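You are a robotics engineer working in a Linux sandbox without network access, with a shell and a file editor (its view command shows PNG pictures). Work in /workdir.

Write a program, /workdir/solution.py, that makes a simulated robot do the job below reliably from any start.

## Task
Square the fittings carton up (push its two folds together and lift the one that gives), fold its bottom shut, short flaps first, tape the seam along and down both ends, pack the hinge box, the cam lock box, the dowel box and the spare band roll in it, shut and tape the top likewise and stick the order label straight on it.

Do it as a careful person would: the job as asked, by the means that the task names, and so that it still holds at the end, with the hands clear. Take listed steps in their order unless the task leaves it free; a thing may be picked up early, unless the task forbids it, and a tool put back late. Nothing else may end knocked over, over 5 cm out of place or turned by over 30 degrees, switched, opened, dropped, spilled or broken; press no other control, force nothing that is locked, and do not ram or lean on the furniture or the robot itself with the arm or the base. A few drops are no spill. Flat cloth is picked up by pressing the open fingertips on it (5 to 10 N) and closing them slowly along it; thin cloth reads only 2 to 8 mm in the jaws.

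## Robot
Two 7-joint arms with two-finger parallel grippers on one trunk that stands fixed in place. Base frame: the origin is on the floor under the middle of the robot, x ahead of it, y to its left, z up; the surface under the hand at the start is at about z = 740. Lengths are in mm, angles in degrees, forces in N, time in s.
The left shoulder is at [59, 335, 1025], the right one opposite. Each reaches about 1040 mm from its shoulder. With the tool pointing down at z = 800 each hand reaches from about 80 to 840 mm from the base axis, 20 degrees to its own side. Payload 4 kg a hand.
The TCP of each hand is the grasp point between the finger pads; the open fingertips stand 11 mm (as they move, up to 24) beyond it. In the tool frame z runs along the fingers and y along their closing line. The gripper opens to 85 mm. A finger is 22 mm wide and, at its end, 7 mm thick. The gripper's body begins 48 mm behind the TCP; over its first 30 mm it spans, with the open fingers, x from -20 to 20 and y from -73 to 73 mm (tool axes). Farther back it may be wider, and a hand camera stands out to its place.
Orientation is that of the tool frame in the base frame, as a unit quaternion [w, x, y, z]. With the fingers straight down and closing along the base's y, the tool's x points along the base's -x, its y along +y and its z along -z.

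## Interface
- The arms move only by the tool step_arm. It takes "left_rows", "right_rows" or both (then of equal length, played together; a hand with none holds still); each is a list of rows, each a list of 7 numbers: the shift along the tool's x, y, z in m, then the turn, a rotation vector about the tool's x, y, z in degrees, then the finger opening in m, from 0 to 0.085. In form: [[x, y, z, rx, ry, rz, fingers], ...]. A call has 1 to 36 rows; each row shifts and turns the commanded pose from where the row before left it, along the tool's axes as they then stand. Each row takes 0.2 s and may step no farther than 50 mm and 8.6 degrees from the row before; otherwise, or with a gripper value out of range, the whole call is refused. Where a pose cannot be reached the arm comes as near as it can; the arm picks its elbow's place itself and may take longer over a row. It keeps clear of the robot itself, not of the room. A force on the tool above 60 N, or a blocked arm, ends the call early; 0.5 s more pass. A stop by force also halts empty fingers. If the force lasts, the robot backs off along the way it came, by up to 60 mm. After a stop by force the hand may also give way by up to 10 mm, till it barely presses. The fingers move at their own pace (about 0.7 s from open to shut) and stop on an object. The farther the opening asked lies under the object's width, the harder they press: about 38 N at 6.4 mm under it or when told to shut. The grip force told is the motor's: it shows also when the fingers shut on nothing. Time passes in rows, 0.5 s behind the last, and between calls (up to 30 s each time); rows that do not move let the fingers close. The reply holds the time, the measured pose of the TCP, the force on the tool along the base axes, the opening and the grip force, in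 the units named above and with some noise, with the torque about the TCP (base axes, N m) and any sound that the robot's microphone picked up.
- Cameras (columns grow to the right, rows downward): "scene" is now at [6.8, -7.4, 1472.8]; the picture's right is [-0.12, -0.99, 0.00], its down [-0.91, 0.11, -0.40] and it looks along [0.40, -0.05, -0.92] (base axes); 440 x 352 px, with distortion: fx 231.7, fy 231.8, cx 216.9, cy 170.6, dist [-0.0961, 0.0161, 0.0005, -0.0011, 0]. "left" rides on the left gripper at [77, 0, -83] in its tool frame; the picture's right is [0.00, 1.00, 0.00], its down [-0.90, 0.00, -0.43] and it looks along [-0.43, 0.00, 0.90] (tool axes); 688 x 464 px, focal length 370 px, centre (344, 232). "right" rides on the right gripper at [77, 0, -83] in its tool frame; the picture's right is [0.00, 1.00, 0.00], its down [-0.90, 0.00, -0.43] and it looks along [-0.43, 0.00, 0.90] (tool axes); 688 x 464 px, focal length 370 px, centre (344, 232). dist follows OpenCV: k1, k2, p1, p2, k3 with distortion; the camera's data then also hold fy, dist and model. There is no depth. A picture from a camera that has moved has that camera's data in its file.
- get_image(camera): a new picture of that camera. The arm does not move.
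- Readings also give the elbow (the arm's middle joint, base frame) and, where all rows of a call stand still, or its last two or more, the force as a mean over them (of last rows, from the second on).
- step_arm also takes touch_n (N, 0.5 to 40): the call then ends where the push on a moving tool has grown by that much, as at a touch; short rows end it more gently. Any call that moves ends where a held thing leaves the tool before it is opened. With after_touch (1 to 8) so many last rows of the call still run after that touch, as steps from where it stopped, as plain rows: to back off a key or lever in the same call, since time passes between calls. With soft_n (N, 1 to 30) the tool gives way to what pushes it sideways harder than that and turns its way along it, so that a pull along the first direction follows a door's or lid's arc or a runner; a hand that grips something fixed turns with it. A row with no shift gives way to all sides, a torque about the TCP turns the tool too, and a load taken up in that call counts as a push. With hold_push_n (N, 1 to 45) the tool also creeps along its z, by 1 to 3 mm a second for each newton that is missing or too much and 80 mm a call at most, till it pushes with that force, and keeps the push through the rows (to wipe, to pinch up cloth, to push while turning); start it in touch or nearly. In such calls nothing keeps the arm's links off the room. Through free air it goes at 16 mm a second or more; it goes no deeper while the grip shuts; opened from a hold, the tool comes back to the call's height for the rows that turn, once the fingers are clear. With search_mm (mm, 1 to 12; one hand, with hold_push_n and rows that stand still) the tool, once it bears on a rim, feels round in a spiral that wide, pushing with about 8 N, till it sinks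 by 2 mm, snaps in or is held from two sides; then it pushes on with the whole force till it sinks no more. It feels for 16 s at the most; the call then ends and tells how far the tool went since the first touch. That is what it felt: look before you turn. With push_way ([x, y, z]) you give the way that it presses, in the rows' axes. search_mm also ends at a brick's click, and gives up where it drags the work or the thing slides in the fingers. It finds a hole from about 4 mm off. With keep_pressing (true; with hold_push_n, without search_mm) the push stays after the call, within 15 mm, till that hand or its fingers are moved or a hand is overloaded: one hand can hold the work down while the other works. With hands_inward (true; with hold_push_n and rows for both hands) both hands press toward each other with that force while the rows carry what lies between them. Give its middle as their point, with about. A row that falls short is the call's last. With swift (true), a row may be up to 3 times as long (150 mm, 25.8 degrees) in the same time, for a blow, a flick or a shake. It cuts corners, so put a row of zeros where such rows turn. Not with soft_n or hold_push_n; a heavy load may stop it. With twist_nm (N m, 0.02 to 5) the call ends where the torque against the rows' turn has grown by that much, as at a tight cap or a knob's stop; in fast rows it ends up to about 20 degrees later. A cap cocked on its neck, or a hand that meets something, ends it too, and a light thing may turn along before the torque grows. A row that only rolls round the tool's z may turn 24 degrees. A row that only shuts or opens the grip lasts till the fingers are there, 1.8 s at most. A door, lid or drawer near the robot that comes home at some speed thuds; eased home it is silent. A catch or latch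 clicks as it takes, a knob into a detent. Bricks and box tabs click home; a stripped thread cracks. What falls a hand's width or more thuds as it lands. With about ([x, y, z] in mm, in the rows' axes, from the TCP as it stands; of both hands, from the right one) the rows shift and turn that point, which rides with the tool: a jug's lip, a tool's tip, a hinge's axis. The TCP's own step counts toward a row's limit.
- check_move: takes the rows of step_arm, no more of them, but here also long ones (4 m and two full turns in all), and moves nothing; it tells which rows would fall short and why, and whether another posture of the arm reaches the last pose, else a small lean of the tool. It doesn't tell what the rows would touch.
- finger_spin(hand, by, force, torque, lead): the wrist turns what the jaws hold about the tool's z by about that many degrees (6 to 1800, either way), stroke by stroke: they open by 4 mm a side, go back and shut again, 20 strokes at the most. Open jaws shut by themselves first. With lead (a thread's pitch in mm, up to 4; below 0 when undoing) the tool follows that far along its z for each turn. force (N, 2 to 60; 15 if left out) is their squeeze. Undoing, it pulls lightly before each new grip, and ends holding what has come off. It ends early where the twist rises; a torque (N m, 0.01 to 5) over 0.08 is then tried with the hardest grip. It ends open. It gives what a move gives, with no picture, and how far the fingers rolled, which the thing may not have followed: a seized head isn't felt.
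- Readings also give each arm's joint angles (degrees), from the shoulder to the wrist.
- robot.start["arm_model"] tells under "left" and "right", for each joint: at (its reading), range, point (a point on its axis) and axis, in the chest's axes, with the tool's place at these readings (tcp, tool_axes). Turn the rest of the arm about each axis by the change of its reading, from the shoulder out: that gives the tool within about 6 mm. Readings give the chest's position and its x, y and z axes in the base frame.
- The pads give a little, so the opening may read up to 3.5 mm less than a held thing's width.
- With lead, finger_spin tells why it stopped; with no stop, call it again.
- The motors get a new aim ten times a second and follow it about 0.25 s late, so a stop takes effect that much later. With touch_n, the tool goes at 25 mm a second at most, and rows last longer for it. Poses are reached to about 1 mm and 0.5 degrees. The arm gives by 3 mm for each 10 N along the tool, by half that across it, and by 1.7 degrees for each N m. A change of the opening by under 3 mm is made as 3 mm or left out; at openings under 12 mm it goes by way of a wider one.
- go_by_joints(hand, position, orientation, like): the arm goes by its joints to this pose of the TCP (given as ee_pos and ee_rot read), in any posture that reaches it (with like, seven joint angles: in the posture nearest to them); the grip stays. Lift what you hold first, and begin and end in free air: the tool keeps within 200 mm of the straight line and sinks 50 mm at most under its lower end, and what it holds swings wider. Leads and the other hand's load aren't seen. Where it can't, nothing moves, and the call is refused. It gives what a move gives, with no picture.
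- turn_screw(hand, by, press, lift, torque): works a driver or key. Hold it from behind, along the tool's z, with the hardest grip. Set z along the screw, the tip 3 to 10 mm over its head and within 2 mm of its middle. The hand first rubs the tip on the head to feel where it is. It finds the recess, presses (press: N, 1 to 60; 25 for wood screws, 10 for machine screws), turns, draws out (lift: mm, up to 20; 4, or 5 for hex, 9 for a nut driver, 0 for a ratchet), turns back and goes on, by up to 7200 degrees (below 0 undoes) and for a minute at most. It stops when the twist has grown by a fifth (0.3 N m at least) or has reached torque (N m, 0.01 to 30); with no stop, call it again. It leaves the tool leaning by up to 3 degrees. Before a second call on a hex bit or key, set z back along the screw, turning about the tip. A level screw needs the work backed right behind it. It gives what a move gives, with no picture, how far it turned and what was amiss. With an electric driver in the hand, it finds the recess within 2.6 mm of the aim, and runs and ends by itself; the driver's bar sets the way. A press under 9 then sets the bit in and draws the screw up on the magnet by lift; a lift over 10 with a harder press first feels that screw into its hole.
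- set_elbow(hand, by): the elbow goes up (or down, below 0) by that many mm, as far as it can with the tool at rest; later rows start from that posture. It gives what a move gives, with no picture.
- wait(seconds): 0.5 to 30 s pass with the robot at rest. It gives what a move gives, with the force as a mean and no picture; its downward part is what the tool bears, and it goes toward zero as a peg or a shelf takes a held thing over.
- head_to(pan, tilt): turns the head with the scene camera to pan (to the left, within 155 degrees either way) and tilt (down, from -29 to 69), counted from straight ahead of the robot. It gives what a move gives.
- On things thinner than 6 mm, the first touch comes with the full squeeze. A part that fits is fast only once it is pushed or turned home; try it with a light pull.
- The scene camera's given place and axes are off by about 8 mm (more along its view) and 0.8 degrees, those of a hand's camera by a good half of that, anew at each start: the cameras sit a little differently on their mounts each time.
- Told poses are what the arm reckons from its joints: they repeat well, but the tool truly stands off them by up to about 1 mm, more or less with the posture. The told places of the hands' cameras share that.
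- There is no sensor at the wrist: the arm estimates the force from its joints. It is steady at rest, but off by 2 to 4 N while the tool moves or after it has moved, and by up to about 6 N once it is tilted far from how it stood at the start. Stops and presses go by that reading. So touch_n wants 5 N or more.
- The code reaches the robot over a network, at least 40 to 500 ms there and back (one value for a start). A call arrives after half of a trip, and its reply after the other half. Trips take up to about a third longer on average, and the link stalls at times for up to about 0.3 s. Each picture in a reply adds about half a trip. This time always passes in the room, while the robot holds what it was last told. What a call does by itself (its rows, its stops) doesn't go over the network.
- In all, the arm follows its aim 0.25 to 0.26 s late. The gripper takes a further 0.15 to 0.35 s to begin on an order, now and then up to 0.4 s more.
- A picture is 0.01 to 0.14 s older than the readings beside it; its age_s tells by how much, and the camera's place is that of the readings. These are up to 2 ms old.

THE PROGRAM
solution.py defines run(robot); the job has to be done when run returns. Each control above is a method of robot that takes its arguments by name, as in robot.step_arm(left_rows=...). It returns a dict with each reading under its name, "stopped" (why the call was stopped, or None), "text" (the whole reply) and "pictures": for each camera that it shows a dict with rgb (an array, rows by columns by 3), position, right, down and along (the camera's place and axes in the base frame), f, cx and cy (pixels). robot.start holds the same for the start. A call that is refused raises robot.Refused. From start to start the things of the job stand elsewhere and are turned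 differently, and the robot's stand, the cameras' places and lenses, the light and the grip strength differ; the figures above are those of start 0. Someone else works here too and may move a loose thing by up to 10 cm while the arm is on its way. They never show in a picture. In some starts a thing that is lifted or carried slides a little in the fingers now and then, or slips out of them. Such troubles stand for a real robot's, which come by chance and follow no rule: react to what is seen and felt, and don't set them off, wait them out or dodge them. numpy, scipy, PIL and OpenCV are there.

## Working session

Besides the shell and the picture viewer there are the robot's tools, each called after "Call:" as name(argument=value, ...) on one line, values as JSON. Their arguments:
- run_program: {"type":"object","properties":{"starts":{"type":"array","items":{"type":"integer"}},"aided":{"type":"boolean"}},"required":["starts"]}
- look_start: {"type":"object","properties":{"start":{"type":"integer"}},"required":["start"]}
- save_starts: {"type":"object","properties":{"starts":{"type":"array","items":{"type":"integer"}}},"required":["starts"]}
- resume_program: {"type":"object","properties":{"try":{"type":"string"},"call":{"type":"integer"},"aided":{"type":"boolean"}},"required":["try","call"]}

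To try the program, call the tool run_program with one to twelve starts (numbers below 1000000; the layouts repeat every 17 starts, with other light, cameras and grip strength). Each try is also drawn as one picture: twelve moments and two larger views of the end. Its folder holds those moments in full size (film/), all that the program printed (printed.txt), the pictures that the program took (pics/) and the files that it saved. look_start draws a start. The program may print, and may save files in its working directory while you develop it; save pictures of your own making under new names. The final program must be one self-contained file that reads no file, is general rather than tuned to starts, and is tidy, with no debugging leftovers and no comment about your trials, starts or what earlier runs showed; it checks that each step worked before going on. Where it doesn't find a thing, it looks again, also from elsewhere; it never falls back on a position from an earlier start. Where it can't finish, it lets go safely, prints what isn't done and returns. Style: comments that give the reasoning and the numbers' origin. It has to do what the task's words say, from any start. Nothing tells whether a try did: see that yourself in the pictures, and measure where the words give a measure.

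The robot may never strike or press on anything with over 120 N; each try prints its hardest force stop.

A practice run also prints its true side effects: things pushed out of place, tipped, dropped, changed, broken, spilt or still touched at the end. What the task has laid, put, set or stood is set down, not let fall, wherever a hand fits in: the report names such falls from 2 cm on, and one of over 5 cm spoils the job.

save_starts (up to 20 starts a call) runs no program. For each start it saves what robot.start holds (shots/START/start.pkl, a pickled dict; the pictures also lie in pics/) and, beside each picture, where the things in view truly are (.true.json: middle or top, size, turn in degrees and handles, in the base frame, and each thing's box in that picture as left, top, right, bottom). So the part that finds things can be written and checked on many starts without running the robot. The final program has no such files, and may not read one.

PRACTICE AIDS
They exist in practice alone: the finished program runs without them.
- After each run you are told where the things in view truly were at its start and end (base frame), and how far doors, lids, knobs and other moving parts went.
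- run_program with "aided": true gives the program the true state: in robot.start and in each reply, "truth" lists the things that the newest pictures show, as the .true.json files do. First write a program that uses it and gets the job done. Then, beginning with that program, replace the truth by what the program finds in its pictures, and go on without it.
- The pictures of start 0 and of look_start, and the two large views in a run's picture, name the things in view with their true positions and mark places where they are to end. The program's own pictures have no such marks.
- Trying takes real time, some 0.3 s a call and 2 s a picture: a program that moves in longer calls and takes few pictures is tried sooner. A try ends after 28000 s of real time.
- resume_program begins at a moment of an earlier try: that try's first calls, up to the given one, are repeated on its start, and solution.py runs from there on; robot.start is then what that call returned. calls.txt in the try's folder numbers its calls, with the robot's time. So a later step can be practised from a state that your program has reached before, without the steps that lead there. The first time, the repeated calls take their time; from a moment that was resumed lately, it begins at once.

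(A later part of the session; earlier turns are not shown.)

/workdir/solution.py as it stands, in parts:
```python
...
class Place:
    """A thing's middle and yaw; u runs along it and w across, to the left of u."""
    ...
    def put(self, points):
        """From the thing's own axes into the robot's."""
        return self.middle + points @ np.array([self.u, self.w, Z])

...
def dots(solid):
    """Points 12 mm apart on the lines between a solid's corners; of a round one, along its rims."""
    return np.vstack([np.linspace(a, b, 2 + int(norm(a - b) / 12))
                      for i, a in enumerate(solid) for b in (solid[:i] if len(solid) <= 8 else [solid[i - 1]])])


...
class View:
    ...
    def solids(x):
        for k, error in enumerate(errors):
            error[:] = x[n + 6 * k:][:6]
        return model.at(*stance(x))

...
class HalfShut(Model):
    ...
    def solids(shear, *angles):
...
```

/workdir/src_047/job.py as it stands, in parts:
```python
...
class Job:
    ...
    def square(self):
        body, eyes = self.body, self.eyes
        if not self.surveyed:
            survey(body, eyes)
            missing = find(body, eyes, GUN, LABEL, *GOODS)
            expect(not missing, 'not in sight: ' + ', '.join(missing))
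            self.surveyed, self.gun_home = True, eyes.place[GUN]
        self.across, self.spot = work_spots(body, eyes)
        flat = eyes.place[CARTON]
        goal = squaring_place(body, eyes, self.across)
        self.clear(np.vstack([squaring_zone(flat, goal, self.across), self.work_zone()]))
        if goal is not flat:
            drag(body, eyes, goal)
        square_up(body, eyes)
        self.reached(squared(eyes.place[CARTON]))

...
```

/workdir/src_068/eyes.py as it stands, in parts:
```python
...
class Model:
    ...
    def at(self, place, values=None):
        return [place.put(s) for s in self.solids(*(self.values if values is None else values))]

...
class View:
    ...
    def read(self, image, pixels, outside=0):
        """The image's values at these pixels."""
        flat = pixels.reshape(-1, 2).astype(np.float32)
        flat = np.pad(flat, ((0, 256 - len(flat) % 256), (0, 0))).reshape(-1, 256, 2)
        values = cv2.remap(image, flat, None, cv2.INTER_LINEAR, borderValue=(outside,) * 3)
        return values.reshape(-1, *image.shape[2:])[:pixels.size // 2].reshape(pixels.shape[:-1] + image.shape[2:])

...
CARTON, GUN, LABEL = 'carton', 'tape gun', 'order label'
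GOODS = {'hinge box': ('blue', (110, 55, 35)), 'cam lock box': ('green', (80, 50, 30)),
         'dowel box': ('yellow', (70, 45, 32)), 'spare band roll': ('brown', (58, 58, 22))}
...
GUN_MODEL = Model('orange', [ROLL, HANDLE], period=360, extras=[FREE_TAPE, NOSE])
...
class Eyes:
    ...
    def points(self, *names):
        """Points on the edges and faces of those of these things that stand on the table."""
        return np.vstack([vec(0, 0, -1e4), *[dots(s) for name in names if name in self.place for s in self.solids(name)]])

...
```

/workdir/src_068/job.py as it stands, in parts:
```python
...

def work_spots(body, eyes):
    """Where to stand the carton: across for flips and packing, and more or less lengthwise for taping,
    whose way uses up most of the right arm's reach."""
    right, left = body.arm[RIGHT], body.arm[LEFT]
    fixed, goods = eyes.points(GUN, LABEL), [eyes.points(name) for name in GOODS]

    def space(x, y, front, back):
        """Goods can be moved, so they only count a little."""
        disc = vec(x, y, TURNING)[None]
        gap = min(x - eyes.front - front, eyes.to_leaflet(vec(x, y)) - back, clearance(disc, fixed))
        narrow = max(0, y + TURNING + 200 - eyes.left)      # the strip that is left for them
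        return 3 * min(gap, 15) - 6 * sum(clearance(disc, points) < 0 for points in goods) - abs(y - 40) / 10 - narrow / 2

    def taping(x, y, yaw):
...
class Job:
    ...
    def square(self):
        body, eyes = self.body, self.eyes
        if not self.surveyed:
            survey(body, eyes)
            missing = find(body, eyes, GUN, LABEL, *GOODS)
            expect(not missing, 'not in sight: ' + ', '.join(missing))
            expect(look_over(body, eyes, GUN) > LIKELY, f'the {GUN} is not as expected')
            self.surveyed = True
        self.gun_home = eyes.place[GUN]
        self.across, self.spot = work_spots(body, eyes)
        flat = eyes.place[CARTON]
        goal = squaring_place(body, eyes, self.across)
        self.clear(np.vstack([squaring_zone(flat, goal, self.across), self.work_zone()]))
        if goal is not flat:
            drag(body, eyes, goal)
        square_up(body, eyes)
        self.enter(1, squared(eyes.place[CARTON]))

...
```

View /workdir/v/a.png

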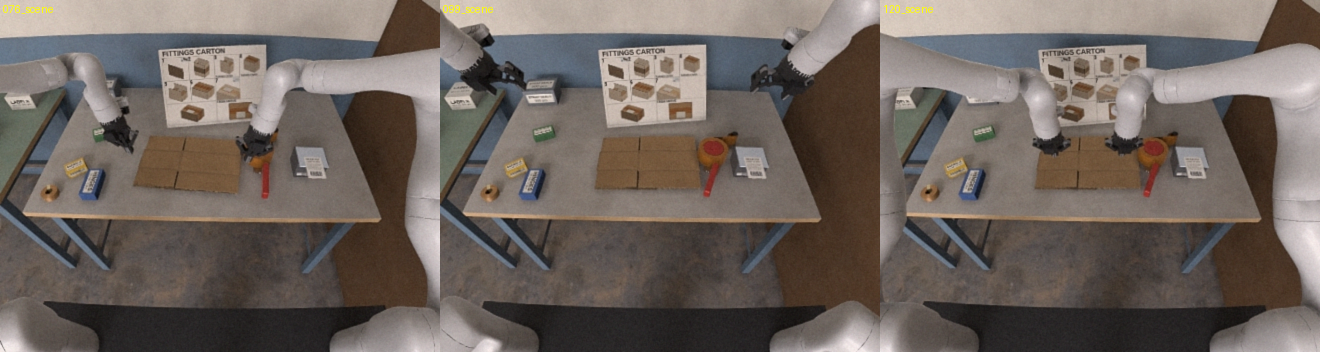

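```bash
cd /workdir && grep -n -A5 "def points" src/eyes.py && grep -n -A4 "^def dots" src/eyes.py && grep -n -A2 "    def at(\|    def solids(" src/eyes.py && python3 - <<'E'
p='src/job.py'; s=open(p).read()
def rep(a,b):
    global s
    assert s.count(a)==1,a
    s=s.replace(a,b)
rep("def work_spots(body, eyes):","def work_spots(body, eyes, gun_home):")
rep("    fixed, goods = eyes.points(GUN, LABEL), [eyes.points(name) for name in GOODS]\n",
    "    fixed = np.vstack([eyes.points(GUN, LABEL), *map(dots, GUN_MODEL.at(gun_home))])     # a gun that was moved goes back\n"
    "    goods = [eyes.points(name) for name in GOODS]\n")
rep("""            self.surveyed = True
        self.gun_home = eyes.place[GUN]
        self.across, self.spot = work_spots(body, eyes)
""","""            self.surveyed, self.gun_home = True, eyes.place[GUN]
        self.across, self.spot = work_spots(body, eyes, self.gun_home)
""")
open(p,'w').write(s)
E
./mk.sh core eyes skills job && diff solution.py solution_068.bak; awk 'length>132' solution.py | wc -l
python3 -c "
import solution as s, numpy as np
print(np.vstack([*map(s.dots, s.GUN_MODEL.at(s.Place(600,-200,740,0)))]).shape)"
cp solution.py solution_071.bak; cp -r src src_071
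```

```text
425:    def points(self, *names):
426-        """Points on the edges and faces of those of these things that stand on the table."""
427-        return np.vstack([vec(0, 0, -1e4), *[dots(s) for name in names if name in self.place for s in self.solids(name)]])
428-
429-    def others(self, *names):
430-        return self.points(*[name for name in self.place if name not in names])
18:def dots(solid):
19-    """Points 12 mm apart on the lines between a solid's corners; of a round one, along its rims."""
20-    return np.vstack([np.linspace(a, b, 2 + int(norm(a - b) / 12))
21-                      for i, a in enumerate(solid) for b in (solid[:i] if len(solid) <= 8 else [solid[i - 1]])])
22-
48:    def at(self, place, values=None):
49-        return [place.put(s) for s in self.solids(*(self.values if values is None else values))]
50-
--
218:    def solids(x):
219-        for k, error in enumerate(errors):
220-            error[:] = x[n + 6 * k:][:6]
--
327:    def solids(shear, *angles):
328-        parts = [block((-HALF_LENGTH, HALF_LENGTH), (-HALF_WIDTH, HALF_WIDTH), (-LONG_HINGE, LONG_HINGE))]
329-        for end, four in ((1, angles), (-1, [0] * 4 * other_end_open)):
--
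421:    def solids(self, name):
422-        place = self.place[name]
423-        return self.model[name].at(place, self.values[name]) + [place.put(s) for s in self.model[name].extras]
2050c2050
< def work_spots(body, eyes, gun_home):
---
> def work_spots(body, eyes):
2054,2055c2054
<     fixed = np.vstack([eyes.points(GUN, LABEL), *map(dots, GUN_MODEL.at(gun_home))])     # a gun that was moved goes back
<     goods = [eyes.points(name) for name in GOODS]
---
>     fixed, goods = eyes.points(GUN, LABEL), [eyes.points(name) for name in GOODS]
2199,2200c2198,2200
<             self.surveyed, self.gun_home = True, eyes.place[GUN]
<         self.across, self.spot = work_spots(body, eyes, self.gun_home)
---
>             self.surveyed = True
>         self.gun_home = eyes.place[GUN]
>         self.across, self.spot = work_spots(body, eyes)
0
(394, 3)
```

```bash
cd /workdir && python3 - <<'E'
p='src/job.py'; s=open(p).read()
a=("    fixed = np.vstack([eyes.points(GUN, LABEL), *map(dots, GUN_MODEL.at(gun_home))])     # a gun that was moved goes back\n"
   "    goods = [eyes.points(name) for name in GOODS]\n")
b=("    home = [dots(gun_home.put(s)) for s in (*GUN_MODEL.solids(), *GUN_MODEL.extras)]      # a gun that was moved goes back\n"
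   "    fixed, goods = np.vstack([eyes.points(GUN, LABEL), *home]), [eyes.points(name) for name in GOODS]\n")
assert s.count(a)==1
open(p,'w').write(s.replace(a,b))
E
./mk.sh core eyes skills job && awk 'length>132' solution.py | wc -l && python3 -c "
import solution as s, numpy as np
g=s.Place(600,-200,740,0)
P=np.vstack([s.dots(g.put(x)) for x in (*s.GUN_MODEL.solids(), *s.GUN_MODEL.extras)]); print(P.shape,P.min(0),P.max(0))" && cp solution.py solution_071.bak && rm -rf src_071 && cp -r src src_071
```

```text
0
(548, 3) [ 485.5 -246.   740. ] [ 794. -119.  798.]
```

Call:
run_program(starts=[240,250,251,252,253,254,255,256,257,258,259])

```text
start 240: the program ran to its end; ended at 1189 s after 496 calls; force stops 0; side effects: none; picture: runs/071_start240/film.png
truly, at the start (base frame, mm): fittings carton middle [661.0, 174.0, 742.0], turned -95.0 degrees; hinge box middle [649.0, 375.0, 757.0], turned -96.0 degrees; fittings carton inside top [619.0, 178.0, 818.0], turned -95.0 degrees; cam lock box middle [792.0, 459.0, 755.0], turned 112.0 degrees; dowel box middle [611.0, 512.0, 756.0], turned -57.0 degrees; spare band roll middle [550.0, 367.0, 751.0], turned 25.0 degrees; order label middle [583.0, -328.0, 815.0], turned -91.0 degrees; fittings carton back bottom flap middle [563.0, 32.0, 751.0], turned to 0.0 degrees (shut 90.0, open 0.0); fittings carton back wall middle [649.0, 25.0, 751.0], turned to 178.0 degrees (shut 90.0, open 0.0); fittings carton left bottom flap middle [582.0, 216.0, 748.0], turned to 0.0 degrees (shut 90.0, open 0.0); fittings carton front bottom flap middle [575.0, 181.0, 742.0], turned to 0.0 degrees (shut 90.0, open 0.0); fittings carton left wall middle [664.0, 209.0, 748.0], turned to 2.0 degrees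 (shut 90.0, open 0.0); red tape gun middle [650.0, -158.0, 769.0], turned -7.0 degrees
truly, at the end (base frame, mm): fittings carton middle [635.0, 232.0, 790.0], turned -15.0 degrees; order label middle [628.0, 200.0, 840.0], turned -105.0 degrees; fittings carton left top flap middle [544.0, 176.0, 834.0], turned to 90.0 degrees (shut 90.0, open 0.0); order label dispenser middle [634.0, -329.0, 777.0], turned -91.0 degrees; fittings carton front top flap middle [626.0, 195.0, 838.0], turned to 90.3 degrees (shut 90.0, open 0.0); fittings carton left wall middle [507.0, 186.0, 790.0], turned to 90.6 degrees (shut 90.0, open 0.0); fittings carton back top flap middle [605.0, 120.0, 838.0], turned to 90.2 degrees (shut 90.0, open 0.0); red tape gun middle [651.0, -158.0, 769.0], turned -7.0 degrees; fittings carton back wall middle [595.0, 83.0, 790.0], turned to 89.4 degrees (shut 90.0, open 0.0)
truly, parts that move: fittings carton back bottom flap turns from 90 (shut) to 0 (open) degrees: 0 at the start, 0 to 90.3 on the way, 90 at the end; fittings carton back wall turns from 90 (shut) to 0 (open) degrees: 178 at the start, 45 to 178 on the way, 89.4 at the end; fittings carton left bottom flap turns from 90 (shut) to 0 (open) degrees: 0 at the start, 0 to 134.8 on the way, 89.7 at the end; fittings carton front bottom flap turns from 90 (shut) to 0 (open) degrees: 0 at the start, 0 to 90.6 on the way, 90 at the end; fittings carton left wall turns from 90 (shut) to 0 (open) degrees: 2 at the start, 2 to 135 on the way, 90.6 at the end; fittings carton left top flap turns from 90 (shut) to 0 (open) degrees: 0 at the start, 0 to 128.1 on the way, 90 at the end; fittings carton back top flap turns from 90 (shut) to 0 (open) degrees: 0 at the start, -0.6 to 90.6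 on the way, 90.2 at the end; fittings carton front top flap turns from 90 (shut) to 0 (open) degrees: 0 at the start, -1.1 to 90.3 on the way, 90.3 at the end
The carton is packed, taped and labelled.

start 250: the program ran to its end; ended at 1268 s after 524 calls; force stops 0; side effects: none; picture: runs/071_start250/film.png
truly, at the start (base frame, mm): fittings carton middle [515.0, 65.0, 742.0], turned -90.0 degrees; hinge box middle [687.0, 256.0, 757.0], turned 19.0 degrees; fittings carton inside top [473.0, 65.0, 818.0], turned -90.0 degrees; cam lock box middle [399.0, 284.0, 755.0], turned -126.0 degrees; dowel box middle [501.0, 453.0, 756.0], turned -93.0 degrees; spare band roll middle [591.0, 345.0, 751.0], turned -175.0 degrees; order label middle [552.0, -450.0, 815.0], turned -90.0 degrees; fittings carton back wall middle [515.0, -85.0, 751.0], turned to 178.0 degrees (shut 90.0, open 0.0); fittings carton back top flap middle [601.0, -85.0, 751.0], turned to 0.0 degrees (shut 90.0, open 0.0); fittings carton back bottom flap middle [429.0, -85.0, 751.0], turned to 0.0 degrees (shut 90.0, open 0.0); fittings carton front top flap middle [601.0, 65.0, 742.0], turned to 0.0 degrees (shut 90.0, open 0.0); red tape gun middle [538.0, -295.0, 769.0], turned 0.0 degrees; fittings carton left wall middle [515.0, 100.0, 748.0], turned to 2.0 degrees (shut 90.0, open 0.0); fittings carton front bottom flap middle [429.0, 65.0, 742.0], turned to 0.0 degrees (shut 90.0, open 0.0); fittings carton left top flap middle [597.0, 100.0, 748.0], turned to 0.0 degrees (shut 90.0, open 0.0); fittings carton left bottom flap middle [433.0, 100.0, 748.0], turned to 0.0 degrees (shut 90.0, open 0.0)
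truly, at the end (base frame, mm): fittings carton middle [562.0, 234.0, 790.0], turned -15.0 degrees; order label middle [554.0, 202.0, 840.0], turned -105.0 degrees; fittings carton front top flap middle [552.0, 197.0, 838.0], turned to 90.3 degrees (shut 90.0, open 0.0); fittings carton left top flap middle [472.0, 178.0, 834.0], turned to 90.0 degrees (shut 90.0, open 0.0); fittings carton back top flap middle [533.0, 122.0, 838.0], turned to 90.2 degrees (shut 90.0, open 0.0); order label dispenser middle [602.0, -450.0, 777.0], turned -90.0 degrees; fittings carton left wall middle [435.0, 188.0, 790.0], turned to 89.7 degrees (shut 90.0, open 0.0); red tape gun middle [542.0, -295.0, 769.0], turned 0.0 degrees; fittings carton back wall middle [523.0, 85.0, 790.0], turned to 90.3 degrees (shut 90.0, open 0.0)
truly, parts that move: fittings carton back wall turns from 90 (shut) to 0 (open) degrees: 178 at the start, 45 to 178 on the way, 90.3 at the end; fittings carton back top flap turns from 90 (shut) to 0 (open) degrees: 0 at the start, -0.5 to 90.7 on the way, 90.2 at the end; fittings carton back bottom flap turns from 90 (shut) to 0 (open) degrees: 0 at the start, 0 to 90.3 on the way, 90 at the end; fittings carton front top flap turns from 90 (shut) to 0 (open) degrees: 0 at the start, -1.1 to 90.3 on the way, 90.3 at the end; fittings carton left wall turns from 90 (shut) to 0 (open) degrees: 2 at the start, 2 to 135 on the way, 89.7 at the end; fittings carton front bottom flap turns from 90 (shut) to 0 (open) degrees: 0 at the start, 0 to 90.6 on the way, 90 at the end; fittings carton left top flap turns from 90 (shut) to 0 (open) degrees: 0 at the start, 0 to 128.5 on the way, 90 at the end; fittings carton left bottom flap turns from 90 (shut) to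 0 (open) degrees: 0 at the start, 0 to 127.4 on the way, 89.7 at the end
The carton is packed, taped and labelled.

start 251: the program ran to its end; ended at 1399 s after 540 calls; force stops 0; side effects: none; picture: runs/071_start251/film.png
truly, at the start (base frame, mm): fittings carton middle [662.0, 140.0, 742.0], turned -75.0 degrees; hinge box middle [663.0, 331.0, 757.0], turned 22.0 degrees; fittings carton inside top [621.0, 129.0, 818.0], turned -75.0 degrees; cam lock box middle [483.0, 296.0, 755.0], turned 66.0 degrees; dowel box middle [502.0, 419.0, 756.0], turned -105.0 degrees; spare band roll middle [772.0, 479.0, 751.0], turned -138.0 degrees; order label middle [675.0, -428.0, 815.0], turned -95.0 degrees; fittings carton back bottom flap middle [617.0, -27.0, 751.0], turned to 0.0 degrees (shut 90.0, open 0.0); fittings carton right bottom flap middle [629.0, -60.0, 744.0], turned to -0.0 degrees (shut 90.0, open 0.0); red tape gun middle [608.0, -249.0, 769.0], turned -7.0 degrees; fittings carton front bottom flap middle [578.0, 118.0, 742.0], turned to 0.0 degrees (shut 90.0, open 0.0); fittings carton back wall middle [700.0, -5.0, 751.0], turned to 178.0 degrees (shut 90.0, open 0.0); fittings carton left bottom flap middle [573.0, 153.0, 748.0], turned to 0.0 degrees (shut 90.0, open 0.0); fittings carton left wall middle [653.0, 174.0, 748.0], turned to 2.0 degrees (shut 90.0, open 0.0); fittings carton left top flap middle [732.0, 195.0, 748.0], turned to 0.0 degrees (shut 90.0, open 0.0); fittings carton front top flap middle [745.0, 162.0, 742.0], turned to 0.0 degrees (shut 90.0, open 0.0)
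truly, at the end (base frame, mm): fittings carton middle [639.0, 188.0, 790.0], turned -25.0 degrees; order label middle [624.0, 158.0, 840.0], turned -114.0 degrees; fittings carton left top flap middle [538.0, 149.0, 834.0], turned to 90.0 degrees (shut 90.0, open 0.0); fittings carton front top flap middle [622.0, 153.0, 838.0], turned to 90.3 degrees (shut 90.0, open 0.0); fittings carton left wall middle [504.0, 166.0, 790.0], turned to 90.7 degrees (shut 90.0, open 0.0); red tape gun middle [606.0, -248.0, 769.0], turned -7.0 degrees; fittings carton back top flap middle [588.0, 84.0, 838.0], turned to 90.2 degrees (shut 90.0, open 0.0); order label dispenser middle [725.0, -432.0, 777.0], turned -95.0 degrees; fittings carton back wall middle [572.0, 50.0, 790.0], turned to 89.3 degrees (shut 90.0, open 0.0)
truly, parts that move: fittings carton back bottom flap turns from 90 (shut) to 0 (open) degrees: 0 at the start, 0 to 90.3 on the way, 90 at the end; fittings carton right bottom flap turns from 90 (shut) to 0 (open) degrees: -0 at the start, -0 to 121.1 on the way, 89.7 at the end; fittings carton front bottom flap turns from 90 (shut) to 0 (open) degrees: 0 at the start, 0 to 90.5 on the way, 90 at the end; fittings carton back wall turns from 90 (shut) to 0 (open) degrees: 178 at the start, 45 to 178 on the way, 89.3 at the end; fittings carton left bottom flap turns from 90 (shut) to 0 (open) degrees: 0 at the start, 0 to 132.3 on the way, 89.7 at the end; fittings carton left wall turns from 90 (shut) to 0 (open) degrees: 2 at the start, 2 to 135 on the way, 90.7 at the end; fittings carton left top flap turns from 90 (shut) to 0 (open) degrees: 0 at the start, 0 to 126.5 on the way, 90 at the end; fittings carton front top flap turns from 90 (shut) to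 0 (open) degrees: 0 at the start, -1 to 90.3 on the way, 90.3 at the end
Trying to tape the top: the tape gun slipped out of the fingers.
The carton is packed, taped and labelled.

start 252: the program ran to its end; ended at 1324 s after 524 calls; force stops 0; side effects: none; picture: runs/071_start252/film.png
truly, at the start (base frame, mm): fittings carton middle [570.0, 76.0, 742.0], turned -84.0 degrees; hinge box middle [712.0, 394.0, 757.0], turned -81.0 degrees; fittings carton inside top [528.0, 71.0, 818.0], turned -84.0 degrees; cam lock box middle [598.0, 311.0, 755.0], turned 38.0 degrees; dowel box middle [488.0, 248.0, 756.0], turned -120.0 degrees; spare band roll middle [506.0, 470.0, 751.0], turned -22.0 degrees; order label middle [654.0, -426.0, 815.0], turned -108.0 degrees; fittings carton back bottom flap middle [499.0, -82.0, 751.0], turned to 0.0 degrees (shut 90.0, open 0.0); fittings carton front bottom flap middle [484.0, 67.0, 742.0], turned to 0.0 degrees (shut 90.0, open 0.0); fittings carton left bottom flap middle [484.0, 102.0, 748.0], turned to 0.0 degrees (shut 90.0, open 0.0); fittings carton back wall middle [585.0, -73.0, 751.0], turned to 178.0 degrees (shut 90.0, open 0.0); fittings carton left wall middle [566.0, 111.0, 748.0], turned to 2.0 degrees (shut 90.0, open 0.0); fittings carton left top flap middle [648.0, 119.0, 748.0], turned to 0.0 degrees (shut 90.0, open 0.0); fittings carton back top flap middle [671.0, -65.0, 751.0], turned to 0.0 degrees (shut 90.0, open 0.0); fittings carton front top flap middle [656.0, 84.0, 742.0], turned to 0.0 degrees (shut 90.0, open 0.0); red tape gun middle [573.0, -271.0, 769.0], turned -5.0 degrees
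truly, at the end (base frame, mm): fittings carton middle [638.0, 234.0, 790.0], turned -15.0 degrees; order label middle [631.0, 202.0, 840.0], turned -105.0 degrees; fittings carton left top flap middle [548.0, 178.0, 834.0], turned to 90.0 degrees (shut 90.0, open 0.0); fittings carton front top flap middle [628.0, 197.0, 838.0], turned to 90.3 degrees (shut 90.0, open 0.0); fittings carton left wall middle [511.0, 188.0, 790.0], turned to 89.4 degrees (shut 90.0, open 0.0); red tape gun middle [575.0, -271.0, 769.0], turned -5.0 degrees; fittings carton back top flap middle [610.0, 122.0, 838.0], turned to 90.2 degrees (shut 90.0, open 0.0); order label dispenser middle [702.0, -442.0, 777.0], turned -108.0 degrees; fittings carton back wall middle [600.0, 85.0, 790.0], turned to 90.6 degrees (shut 90.0, open 0.0)
truly, parts that move: fittings carton back bottom flap turns from 90 (shut) to 0 (open) degrees: 0 at the start, 0 to 90.3 on the way, 90 at the end; fittings carton front bottom flap turns from 90 (shut) to 0 (open) degrees: 0 at the start, 0 to 90.5 on the way, 90 at the end; fittings carton left bottom flap turns from 90 (shut) to 0 (open) degrees: 0 at the start, 0 to 127.4 on the way, 89.7 at the end; fittings carton back wall turns from 90 (shut) to 0 (open) degrees: 178 at the start, 45 to 178 on the way, 90.6 at the end; fittings carton left wall turns from 90 (shut) to 0 (open) degrees: 2 at the start, 2 to 135 on the way, 89.4 at the end; fittings carton left top flap turns from 90 (shut) to 0 (open) degrees: 0 at the start, 0 to 125.4 on the way, 90 at the end; fittings carton back top flap turns from 90 (shut) to 0 (open) degrees: 0 at the start, -0.6 to 90.6 on the way, 90.2 at the end; fittings carton front top flap turns from 90 (shut) to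 0 (open) degrees: 0 at the start, -0.4 to 90.3 on the way, 90.3 at the end
The carton is packed, taped and labelled.

start 253: the program ran to its end; ended at 2399 s after 797 calls; force stops 0; side effects: none; picture: runs/071_start253/film.png
truly, at the start (base frame, mm): fittings carton middle [528.0, 55.0, 742.0], turned -87.0 degrees; hinge box middle [788.0, 189.0, 757.0], turned 3.0 degrees; fittings carton inside top [485.0, 53.0, 818.0], turned -87.0 degrees; cam lock box middle [637.0, 233.0, 755.0], turned -61.0 degrees; dowel box middle [769.0, 91.0, 756.0], turned -174.0 degrees; spare band roll middle [527.0, 336.0, 751.0], turned 178.0 degrees; order label middle [555.0, -514.0, 815.0], turned -71.0 degrees; fittings carton back wall middle [535.0, -95.0, 751.0], turned to 178.0 degrees (shut 90.0, open 0.0); fittings carton back bottom flap middle [449.0, -99.0, 751.0], turned to 0.0 degrees (shut 90.0, open 0.0); fittings carton back top flap middle [621.0, -90.0, 751.0], turned to 0.0 degrees (shut 90.0, open 0.0); fittings carton front bottom flap middle [441.0, 51.0, 742.0], turned to 0.0 degrees (shut 90.0, open 0.0); fittings carton front top flap middle [614.0, 60.0, 742.0], turned to 0.0 degrees (shut 90.0, open 0.0); fittings carton left wall middle [526.0, 90.0, 748.0], turned to 2.0 degrees (shut 90.0, open 0.0); fittings carton left bottom flap middle [443.0, 86.0, 748.0], turned to 0.0 degrees (shut 90.0, open 0.0); red tape gun middle [652.0, -331.0, 769.0], turned 1.0 degrees; fittings carton left top flap middle [608.0, 94.0, 748.0], turned to 0.0 degrees (shut 90.0, open 0.0)
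truly, at the end (base frame, mm): fittings carton middle [570.0, 73.0, 864.0], turned -20.0 degrees; hinge box middle [724.0, 416.0, 757.0], turned -180.0 degrees; fittings carton inside top [596.0, 145.0, 906.0], turned -20.0 degrees; cam lock box middle [604.0, 428.0, 755.0], turned -180.0 degrees; dowel box middle [794.0, 320.0, 756.0], turned -180.0 degrees; spare band roll middle [508.0, 416.0, 751.0], turned 178.0 degrees; order label middle [555.0, -514.0, 815.0], turned -71.0 degrees; fittings carton back bottom flap middle [613.0, 188.0, 935.0], turned to 53.0 degrees (shut 90.0, open 0.0); fittings carton left bottom flap middle [528.0, 170.0, 910.0], turned to 87.4 degrees (shut 90.0, open 0.0); fittings carton left wall middle [492.0, 184.0, 864.0], turned to 89.7 degrees (shut 90.0, open 0.0); fittings carton back wall middle [624.0, 217.0, 864.0], turned to 90.3 degrees (shut 90.0, open 0.0); fittings carton front bottom flap middle [580.0, 101.0, 935.0], turned to 52.8 degrees (shut 90.0, open 0.0); fittings carton right bottom flap middle [666.0, 119.0, 910.0], turned to 87.4 degrees (shut 90.0, open 0.0); fittings carton left top flap middle [492.0, 184.0, 782.0], turned to -0.0 degrees (shut 90.0, open 0.0); order label dispenser middle [603.0, -498.0, 777.0], turned -71.0 degrees; fittings carton right wall middle [702.0, 106.0, 864.0], turned to 89.7 degrees (shut 90.0, open 0.0)
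truly, parts that move: fittings carton back wall turns from 90 (shut) to 0 (open) degrees: 178 at the start, 45 to 178 on the way, 90.3 at the end; fittings carton back bottom flap turns from 90 (shut) to 0 (open) degrees: 0 at the start, 0 to 90.3 on the way, 53 at the end; fittings carton back top flap turns from 90 (shut) to 0 (open) degrees: 0 at the start, -0.3 to 1.4 on the way, 0.8 at the end; fittings carton front bottom flap turns from 90 (shut) to 0 (open) degrees: 0 at the start, 0 to 90.6 on the way, 52.8 at the end; fittings carton front top flap turns from 90 (shut) to 0 (open) degrees: 0 at the start, -0.6 to 6.6 on the way, 1.4 at the end; fittings carton left wall turns from 90 (shut) to 0 (open) degrees: 2 at the start, 2 to 135 on the way, 89.7 at the end; fittings carton left bottom flap turns from 90 (shut) to 0 (open) degrees: 0 at the start, 0 to 125.5 on the way, 87.4 at the end; fittings carton left top flap turns from 90 (shut) to 0 (open) degrees: 0 at the start, 0 to 0 on the way, -0 at the end
Trying to tape the bottom: the tape gun has slid in the fingers.
Trying to tape the bottom: the tape gun has slid in the fingers.
Trying to tape the bottom: the tape gun has slid in the fingers.
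Trying to tape the bottom: the tape gun has slid in the fingers.
Trying to tape the bottom: the tape gun has slid in the fingers.
Trying to tape the bottom: the tape gun has slid in the fingers.
Trying to tape the bottom: the tape gun has slid in the fingers.
Trying to tape the bottom: the tape gun has slid in the fingers.
Trying to tape the bottom: the tape gun has slid in the fingers.
Not done: tape the bottom; turn it over; stand it upright; pack it and fold the short top flaps; fold the long top flaps; tape the top; stick the label on; the tape gun is not back in its place.

start 254: the program ran to its end; ended at 1202 s after 518 calls; force stops 0; side effects: none; picture: runs/071_start254/film.png
truly, at the start (base frame, mm): fittings carton middle [468.0, 90.0, 742.0], turned -96.0 degrees; hinge box middle [650.0, 325.0, 757.0], turned 80.0 degrees; fittings carton inside top [427.0, 95.0, 818.0], turned -96.0 degrees; cam lock box middle [494.0, 353.0, 755.0], turned -93.0 degrees; dowel box middle [401.0, 311.0, 756.0], turned -26.0 degrees; spare band roll middle [453.0, 476.0, 751.0], turned 177.0 degrees; order label middle [472.0, -420.0, 815.0], turned -97.0 degrees; fittings carton back wall middle [453.0, -59.0, 751.0], turned to 178.0 degrees (shut 90.0, open 0.0); fittings carton back top flap middle [539.0, -68.0, 751.0], turned to 0.0 degrees (shut 90.0, open 0.0); fittings carton back bottom flap middle [367.0, -50.0, 751.0], turned to 0.0 degrees (shut 90.0, open 0.0); red tape gun middle [539.0, -265.0, 769.0], turned -6.0 degrees; fittings carton front top flap middle [554.0, 82.0, 742.0], turned to 0.0 degrees (shut 90.0, open 0.0); fittings carton front bottom flap middle [383.0, 99.0, 742.0], turned to 0.0 degrees (shut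 90.0, open 0.0); fittings carton left wall middle [472.0, 125.0, 748.0], turned to 2.0 degrees (shut 90.0, open 0.0); fittings carton left top flap middle [554.0, 117.0, 748.0], turned to 0.0 degrees (shut 90.0, open 0.0); fittings carton left bottom flap middle [390.0, 134.0, 748.0], turned to 0.0 degrees (shut 90.0, open 0.0)
truly, at the end (base frame, mm): fittings carton middle [579.0, 212.0, 790.0], turned -20.0 degrees; order label middle [571.0, 180.0, 840.0], turned -110.0 degrees; order label dispenser middle [522.0, -427.0, 777.0], turned -97.0 degrees; fittings carton front top flap middle [567.0, 176.0, 838.0], turned to 90.3 degrees (shut 90.0, open 0.0); fittings carton left top flap middle [484.0, 164.0, 834.0], turned to 90.0 degrees (shut 90.0, open 0.0); red tape gun middle [539.0, -264.0, 769.0], turned -6.0 degrees; fittings carton left wall middle [448.0, 177.0, 790.0], turned to 89.9 degrees (shut 90.0, open 0.0); fittings carton back top flap middle [541.0, 103.0, 838.0], turned to 90.2 degrees (shut 90.0, open 0.0); fittings carton back wall middle [528.0, 67.0, 790.0], turned to 90.1 degrees (shut 90.0, open 0.0)
truly, parts that move: fittings carton back wall turns from 90 (shut) to 0 (open) degrees: 178 at the start, 45 to 178 on the way, 90.1 at the end; fittings carton back top flap turns from 90 (shut) to 0 (open) degrees: 0 at the start, -0.5 to 90.7 on the way, 90.2 at the end; fittings carton back bottom flap turns from 90 (shut) to 0 (open) degrees: 0 at the start, 0 to 90.3 on the way, 90 at the end; fittings carton front top flap turns from 90 (shut) to 0 (open) degrees: 0 at the start, -0.5 to 90.3 on the way, 90.3 at the end; fittings carton front bottom flap turns from 90 (shut) to 0 (open) degrees: 0 at the start, 0 to 90.6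 on the way, 90 at the end; fittings carton left wall turns from 90 (shut) to 0 (open) degrees: 2 at the start, 2 to 135 on the way, 89.9 at the end; fittings carton left top flap turns from 90 (shut) to 0 (open) degrees: 0 at the start, 0 to 126.7 on the way, 90 at the end; fittings carton left bottom flap turns from 90 (shut) to 0 (open) degrees: 0 at the start, 0 to 127.4 on the way, 89.7 at the end
The carton is packed, taped and labelled.

start 255: the program ran to its end; ended at 1450 s after 600 calls; force stops 0; side effects: none; picture: runs/071_start255/film.png
truly, at the start (base frame, mm): fittings carton middle [473.0, 12.0, 742.0], turned -90.0 degrees; hinge box middle [522.0, 175.0, 757.0], turned -174.0 degrees; fittings carton inside top [431.0, 11.0, 818.0], turned -90.0 degrees; cam lock box middle [489.0, 298.0, 755.0], turned -155.0 degrees; dowel box middle [366.0, 214.0, 756.0], turned -96.0 degrees; spare band roll middle [653.0, 152.0, 751.0], turned -107.0 degrees; order label middle [491.0, -499.0, 815.0], turned -77.0 degrees; fittings carton back wall middle [474.0, -138.0, 751.0], turned to 178.0 degrees (shut 90.0, open 0.0); fittings carton back bottom flap middle [388.0, -139.0, 751.0], turned to 0.0 degrees (shut 90.0, open 0.0); fittings carton back top flap middle [561.0, -137.0, 751.0], turned to 0.0 degrees (shut 90.0, open 0.0); fittings carton front bottom flap middle [387.0, 11.0, 742.0], turned to 0.0 degrees (shut 90.0, open 0.0); fittings carton left bottom flap middle [391.0, 46.0, 748.0], turned to 0.0 degrees (shut 90.0, open 0.0); fittings carton left wall middle [473.0, 47.0, 748.0], turned to 2.0 degrees (shut 90.0, open 0.0); red tape gun middle [502.0, -309.0, 769.0], turned 0.0 degrees; fittings carton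 front top flap middle [560.0, 12.0, 742.0], turned to 0.0 degrees (shut 90.0, open 0.0); fittings carton left top flap middle [556.0, 47.0, 748.0], turned to 0.0 degrees (shut 90.0, open 0.0)
truly, at the end (base frame, mm): fittings carton middle [544.0, 193.0, 790.0], turned -20.0 degrees; order label middle [535.0, 161.0, 840.0], turned -110.0 degrees; fittings carton front top flap middle [531.0, 157.0, 838.0], turned to 90.3 degrees (shut 90.0, open 0.0); fittings carton left top flap middle [450.0, 146.0, 834.0], turned to 90.0 degrees (shut 90.0, open 0.0); order label dispenser middle [541.0, -488.0, 777.0], turned -77.0 degrees; red tape gun middle [502.0, -307.0, 769.0], turned 0.0 degrees; fittings carton back top flap middle [507.0, 83.0, 838.0], turned to 90.2 degrees (shut 90.0, open 0.0); fittings carton left wall middle [414.0, 158.0, 790.0], turned to 88.9 degrees (shut 90.0, open 0.0); fittings carton right wall middle [624.0, 82.0, 790.0], turned to 88.9 degrees (shut 90.0, open 0.0); fittings carton back wall middle [494.0, 47.0, 790.0], turned to 91.1 degrees (shut 90.0, open 0.0)
truly, parts that move: fittings carton back wall turns from 90 (shut) to 0 (open) degrees: 178 at the start, 45 to 178 on the way, 91.1 at the end; fittings carton back bottom flap turns from 90 (shut) to 0 (open) degrees: 0 at the start, 0 to 90.3 on the way, 90 at the end; fittings carton back top flap turns from 90 (shut) to 0 (open) degrees: 0 at the start, -0.8 to 90.5 on the way, 90.2 at the end; fittings carton front bottom flap turns from 90 (shut) to 0 (open) degrees: 0 at the start, 0 to 90.5 on the way, 90 at the end; fittings carton left bottom flap turns from 90 (shut) to 0 (open) degrees: 0 at the start, 0 to 128 on the way, 89.7 at the end; fittings carton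 left wall turns from 90 (shut) to 0 (open) degrees: 2 at the start, 2 to 135 on the way, 88.9 at the end; fittings carton front top flap turns from 90 (shut) to 0 (open) degrees: 0 at the start, -0.5 to 90.3 on the way, 90.3 at the end; fittings carton left top flap turns from 90 (shut) to 0 (open) degrees: 0 at the start, 0 to 127.4 on the way, 90 at the end
Trying to pack it and fold the short top flaps: the cam lock box slipped out of the fingers.
The carton is packed, taped and labelled.

start 256: the program ran to its end; ended at 1246 s after 516 calls; force stops 0; side effects: none; picture: runs/071_start256/film.png
truly, at the start (base frame, mm): fittings carton middle [520.0, 139.0, 742.0], turned -33.0 degrees; hinge box middle [747.0, 512.0, 757.0], turned 147.0 degrees; fittings carton inside top [497.0, 104.0, 818.0], turned -33.0 degrees; cam lock box middle [571.0, 311.0, 755.0], turned 144.0 degrees; dowel box middle [562.0, 412.0, 756.0], turned -104.0 degrees; spare band roll middle [612.0, 570.0, 751.0], turned 129.0 degrees; order label middle [489.0, -318.0, 815.0], turned -114.0 degrees; fittings carton left bottom flap middle [446.0, 89.0, 748.0], turned to 0.0 degrees (shut 90.0, open 0.0); fittings carton front bottom flap middle [473.0, 67.0, 742.0], turned to 0.0 degrees (shut 90.0, open 0.0); fittings carton left wall middle [490.0, 158.0, 748.0], turned to 2.0 degrees (shut 90.0, open 0.0); red tape gun middle [557.0, -135.0, 769.0], turned 7.0 degrees; fittings carton back bottom flap middle [599.0, -15.0, 751.0], turned to 0.0 degrees (shut 90.0, open 0.0); fittings carton left top flap middle [535.0, 227.0, 748.0], turned to 0.0 degrees (shut 90.0, open 0.0); fittings carton front top flap middle [567.0, 212.0, 742.0], turned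 to 0.0 degrees (shut 90.0, open 0.0); fittings carton back wall middle [646.0, 58.0, 751.0], turned to 178.0 degrees (shut 90.0, open 0.0); fittings carton back top flap middle [693.0, 130.0, 751.0], turned to 0.0 degrees (shut 90.0, open 0.0)
truly, at the end (base frame, mm): fittings carton middle [615.0, 230.0, 790.0], turned -20.0 degrees; order label middle [606.0, 198.0, 840.0], turned -110.0 degrees; order label dispenser middle [535.0, -339.0, 777.0], turned -114.0 degrees; fittings carton left top flap middle [520.0, 183.0, 834.0], turned to 90.0 degrees (shut 90.0, open 0.0); fittings carton front top flap middle [602.0, 194.0, 838.0], turned to 90.3 degrees (shut 90.0, open 0.0); fittings carton left wall middle [484.0, 195.0, 790.0], turned to 90.0 degrees (shut 90.0, open 0.0); red tape gun middle [559.0, -133.0, 769.0], turned 8.0 degrees; fittings carton back top flap middle [576.0, 122.0, 838.0], turned to 90.2 degrees (shut 90.0, open 0.0); fittings carton back wall middle [563.0, 86.0, 790.0], turned to 90.0 degrees (shut 90.0, open 0.0)
truly, parts that move: fittings carton left bottom flap turns from 90 (shut) to 0 (open) degrees: 0 at the start, 0 to 120.3 on the way, 89.7 at the end; fittings carton front bottom flap turns from 90 (shut) to 0 (open) degrees: 0 at the start, 0 to 90.6 on the way, 90 at the end; fittings carton left wall turns from 90 (shut) to 0 (open) degrees: 2 at the start, 2 to 135 on the way, 90 at the end; fittings carton back bottom flap turns from 90 (shut) to 0 (open) degrees: 0 at the start, 0 to 90.3 on the way, 90 at the end; fittings carton left top flap turns from 90 (shut) to 0 (open) degrees: 0 at the start, 0 to 126.8 on the way, 90 at the end; fittings carton front top flap turns from 90 (shut) to 0 (open) degrees: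 0 at the start, -0.9 to 90.3 on the way, 90.3 at the end; fittings carton back wall turns from 90 (shut) to 0 (open) degrees: 178 at the start, 45 to 178 on the way, 90 at the end; fittings carton back top flap turns from 90 (shut) to 0 (open) degrees: 0 at the start, -0.7 to 90.7 on the way, 90.2 at the end
The carton is packed, taped and labelled.

start 257: the program ran to its end; ended at 1174 s after 506 calls; force stops 0; side effects: none; picture: runs/071_start257/film.png
truly, at the start (base frame, mm): fittings carton middle [661.0, 174.0, 742.0], turned -95.0 degrees; hinge box middle [649.0, 375.0, 757.0], turned -96.0 degrees; fittings carton inside top [619.0, 178.0, 818.0], turned -95.0 degrees; cam lock box middle [792.0, 459.0, 755.0], turned 112.0 degrees; dowel box middle [611.0, 512.0, 756.0], turned -57.0 degrees; spare band roll middle [550.0, 367.0, 751.0], turned 25.0 degrees; order label middle [583.0, -328.0, 815.0], turned -91.0 degrees; fittings carton left bottom flap middle [582.0, 216.0, 748.0], turned to 0.0 degrees (shut 90.0, open 0.0); fittings carton front bottom flap middle [575.0, 181.0, 742.0], turned to 0.0 degrees (shut 90.0, open 0.0); fittings carton left wall middle [664.0, 209.0, 748.0], turned to 2.0 degrees (shut 90.0, open 0.0); fittings carton back bottom flap middle [563.0, 32.0, 751.0], turned to 0.0 degrees (shut 90.0, open 0.0); fittings carton left top flap middle [746.0, 202.0, 748.0], turned to 0.0 degrees (shut 90.0, open 0.0); fittings carton back wall middle [649.0, 25.0, 751.0], turned to 178.0 degrees (shut 90.0, open 0.0); fittings carton front top flap middle [747.0, 167.0, 742.0], turned to 0.0 degrees (shut 90.0, open 0.0); red tape gun middle [650.0, -158.0, 769.0], turned -7.0 degrees
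truly, at the end (base frame, mm): fittings carton middle [641.0, 234.0, 790.0], turned -15.0 degrees; order label middle [635.0, 202.0, 840.0], turned -107.0 degrees; fittings carton left top flap middle [550.0, 179.0, 834.0], turned to 90.0 degrees (shut 90.0, open 0.0); order label dispenser middle [634.0, -329.0, 777.0], turned -91.0 degrees; fittings carton front top flap middle [631.0, 197.0, 838.0], turned to 90.3 degrees (shut 90.0, open 0.0); fittings carton left wall middle [513.0, 188.0, 790.0], turned to 89.8 degrees (shut 90.0, open 0.0); fittings carton back top flap middle [612.0, 122.0, 838.0], turned to 90.2 degrees (shut 90.0, open 0.0); red tape gun middle [651.0, -159.0, 769.0], turned -7.0 degrees; fittings carton back wall middle [602.0, 85.0, 790.0], turned to 90.2 degrees (shut 90.0, open 0.0)
truly, parts that move: fittings carton left bottom flap turns from 90 (shut) to 0 (open) degrees: 0 at the start, 0 to 129.5 on the way, 89.7 at the end; fittings carton front bottom flap turns from 90 (shut) to 0 (open) degrees: 0 at the start, 0 to 90.6 on the way, 90 at the end; fittings carton left wall turns from 90 (shut) to 0 (open) degrees: 2 at the start, 2 to 135 on the way, 89.8 at the end; fittings carton back bottom flap turns from 90 (shut) to 0 (open) degrees: 0 at the start, 0 to 90.3 on the way, 90 at the end; fittings carton left top flap turns from 90 (shut) to 0 (open) degrees: 0 at the start, 0 to 127.5 on the way, 90 at the end; fittings carton back wall turns from 90 (shut) to 0 (open) degrees: 178 at the start, 45 to 178 on the way, 90.2 at the end; fittings carton front top flap turns from 90 (shut) to 0 (open) degrees: 0 at the start, -0.9 to 90.3 on the way, 90.3 at the end; fittings carton back top flap turns from 90 (shut) to 0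 (open) degrees: 0 at the start, -0.9 to 90.6 on the way, 90.2 at the end
The carton is packed, taped and labelled.

start 258: the program ran to its end; ended at 1455 s after 614 calls; force stops 0; side effects: none; picture: runs/071_start258/film.png
truly, at the start (base frame, mm): hinge box middle [621.0, 279.0, 757.0], turned -155.0 degrees; fittings carton inside top [505.0, 112.0, 818.0], turned -115.0 degrees; cam lock box middle [577.0, 385.0, 755.0], turned 93.0 degrees; dowel box middle [428.0, 321.0, 756.0], turned -18.0 degrees; spare band roll middle [471.0, 446.0, 751.0], turned -24.0 degrees; order label middle [439.0, -446.0, 815.0], turned -92.0 degrees; fittings carton back bottom flap middle [402.0, -6.0, 751.0], turned to 0.0 degrees (shut 90.0, open 0.0); fittings carton back wall middle [480.0, -42.0, 751.0], turned to 178.0 degrees (shut 90.0, open 0.0); fittings carton front bottom flap middle [464.0, 131.0, 742.0], turned to 0.0 degrees (shut 90.0, open 0.0); fittings carton back top flap middle [559.0, -78.0, 751.0], turned to 0.0 degrees (shut 90.0, open 0.0); fittings carton left bottom flap middle [483.0, 161.0, 748.0], turned to 0.0 degrees (shut 90.0, open 0.0); fittings carton left wall middle [557.0, 127.0, 748.0], turned to 2.0 degrees (shut 90.0, open 0.0); fittings carton front top flap middle [621.0, 59.0, 742.0], turned to 0.0 degrees (shut 90.0, open 0.0); fittings carton left top flap middle [632.0, 92.0, 748.0], turned to 0.0 degrees (shut 90.0, open 0.0); red tape gun middle [568.0, -270.0, 769.0], turned 15.0 degrees; strap box middle [940.0, 430.0, 780.0], turned -86.0 degrees
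truly, at the end (base frame, mm): fittings carton middle [550.0, 234.0, 790.0], turned -15.0 degrees; order label middle [544.0, 200.0, 840.0], turned -105.0 degrees; fittings carton front top flap middle [540.0, 197.0, 838.0], turned to 90.3 degrees (shut 90.0, open 0.0); fittings carton left top flap middle [460.0, 179.0, 834.0], turned to 90.0 degrees (shut 90.0, open 0.0); order label dispenser middle [489.0, -448.0, 777.0], turned -92.0 degrees; fittings carton back top flap middle [522.0, 122.0, 838.0], turned to 90.2 degrees (shut 90.0, open 0.0); fittings carton left wall middle [423.0, 188.0, 790.0], turned to 89.2 degrees (shut 90.0, open 0.0); red tape gun middle [568.0, -268.0, 769.0], turned 14.0 degrees; fittings carton back wall middle [512.0, 85.0, 790.0], turned to 90.8 degrees (shut 90.0, open 0.0)
truly, parts that move: fittings carton back bottom flap turns from 90 (shut) to 0 (open) degrees: 0 at the start, 0 to 90.3 on the way, 90 at the end; fittings carton back wall turns from 90 (shut) to 0 (open) degrees: 178 at the start, 45 to 178 on the way, 90.8 at the end; fittings carton front bottom flap turns from 90 (shut) to 0 (open) degrees: 0 at the start, 0 to 90.6 on the way, 90 at the end; fittings carton back top flap turns from 90 (shut) to 0 (open) degrees: 0 at the start, -1.1 to 90.6 on the way, 90.2 at the end; fittings carton left bottom flap turns from 90 (shut) to 0 (open) degrees: 0 at the start, 0 to 128 on the way, 89.7 at the end; fittings carton left wall turns from 90 (shut) to 0 (open) degrees: 2 at the start, 2 to 135 on the way, 89.2 at the end; fittings carton front top flap turns from 90 (shut) to 0 (open) degrees: 0 at the start, -1.5 to 90.3 on the way, 90.3 at the end; fittings carton left top flap turns from 90 (shut) to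 0 (open) degrees: 0 at the start, 0 to 128.6 on the way, 90 at the end
Trying to pack it and fold the short top flaps: the spare band roll slipped out of the fingers.
The carton is packed, taped and labelled.

start 259: the program ran to its end; ended at 1254 s after 485 calls; force stops 0; side effects: none; picture: runs/071_start259/film.png
truly, at the start (base frame, mm): fittings carton middle [629.0, 211.0, 742.0], turned -83.0 degrees; hinge box middle [844.0, 366.0, 757.0], turned -37.0 degrees; fittings carton inside top [587.0, 206.0, 818.0], turned -83.0 degrees; cam lock box middle [747.0, 531.0, 755.0], turned 127.0 degrees; dowel box middle [624.0, 387.0, 756.0], turned -2.0 degrees; spare band roll middle [651.0, 558.0, 751.0], turned 14.0 degrees; order label middle [643.0, -290.0, 815.0], turned -121.0 degrees; fittings carton back bottom flap middle [561.0, 52.0, 751.0], turned to 0.0 degrees (shut 90.0, open 0.0); fittings carton right bottom flap middle [569.0, 18.0, 744.0], turned to -0.0 degrees (shut 90.0, open 0.0); fittings carton front bottom flap middle [544.0, 201.0, 742.0], turned to 0.0 degrees (shut 90.0, open 0.0); fittings carton left bottom flap middle [543.0, 236.0, 748.0], turned to 0.0 degrees (shut 90.0, open 0.0); fittings carton back wall middle [647.0, 62.0, 751.0], turned to 178.0 degrees (shut 90.0, open 0.0); fittings carton left wall middle [625.0, 246.0, 748.0], turned to 2.0 degrees (shut 90.0, open 0.0); fittings carton back top flap middle [733.0, 72.0, 751.0], turned to 0.0 degrees (shut 90.0, open 0.0); fittings carton left top flap middle [707.0, 256.0, 748.0], turned to 0.0 degrees (shut 90.0, open 0.0)
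truly, at the end (base frame, mm): fittings carton middle [656.0, 213.0, 790.0], turned -15.0 degrees; order label middle [647.0, 181.0, 840.0], turned -106.0 degrees; order label dispenser middle [686.0, -316.0, 777.0], turned -121.0 degrees; fittings carton left top flap middle [562.0, 157.0, 834.0], turned to 90.0 degrees (shut 90.0, open 0.0); fittings carton front top flap middle [646.0, 176.0, 838.0], turned to 90.3 degrees (shut 90.0, open 0.0); fittings carton left wall middle [526.0, 169.0, 790.0], turned to 91.8 degrees (shut 90.0, open 0.0); fittings carton back top flap middle [621.0, 103.0, 838.0], turned to 90.2 degrees (shut 90.0, open 0.0); red tape gun middle [713.0, -132.0, 769.0], turned -5.0 degrees
truly, parts that move: fittings carton back bottom flap turns from 90 (shut) to 0 (open) degrees: 0 at the start, 0 to 90.3 on the way, 90 at the end; fittings carton right bottom flap turns from 90 (shut) to 0 (open) degrees: -0 at the start, -0 to 133.6 on the way, 89.7 at the end; fittings carton front bottom flap turns from 90 (shut) to 0 (open) degrees: 0 at the start, 0 to 90.4 on the way, 90 at the end; fittings carton left bottom flap turns from 90 (shut) to 0 (open) degrees: 0 at the start, 0 to 120.5 on the way, 89.7 at the end; fittings carton back wall turns from 90 (shut) to 0 (open) degrees: 178 at the start, 45 to 178 on the way, 88.2 at the end; fittings carton left wall turns from 90 (shut) to 0 (open) degrees: 2 at the start, 2 to 135 on the way, 91.8 at the end; fittings carton back top flap turns from 90 (shut) to 0 (open) degrees: 0 at the start, -0.8 to 90.5 on the way, 90.2 at the end; fittings carton left top flap turns from 90 (shut) to 0 (open) degrees: 0 at the start, 0 to 127.4 on the way, 90 at the end
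The carton is packed, taped and labelled.
```

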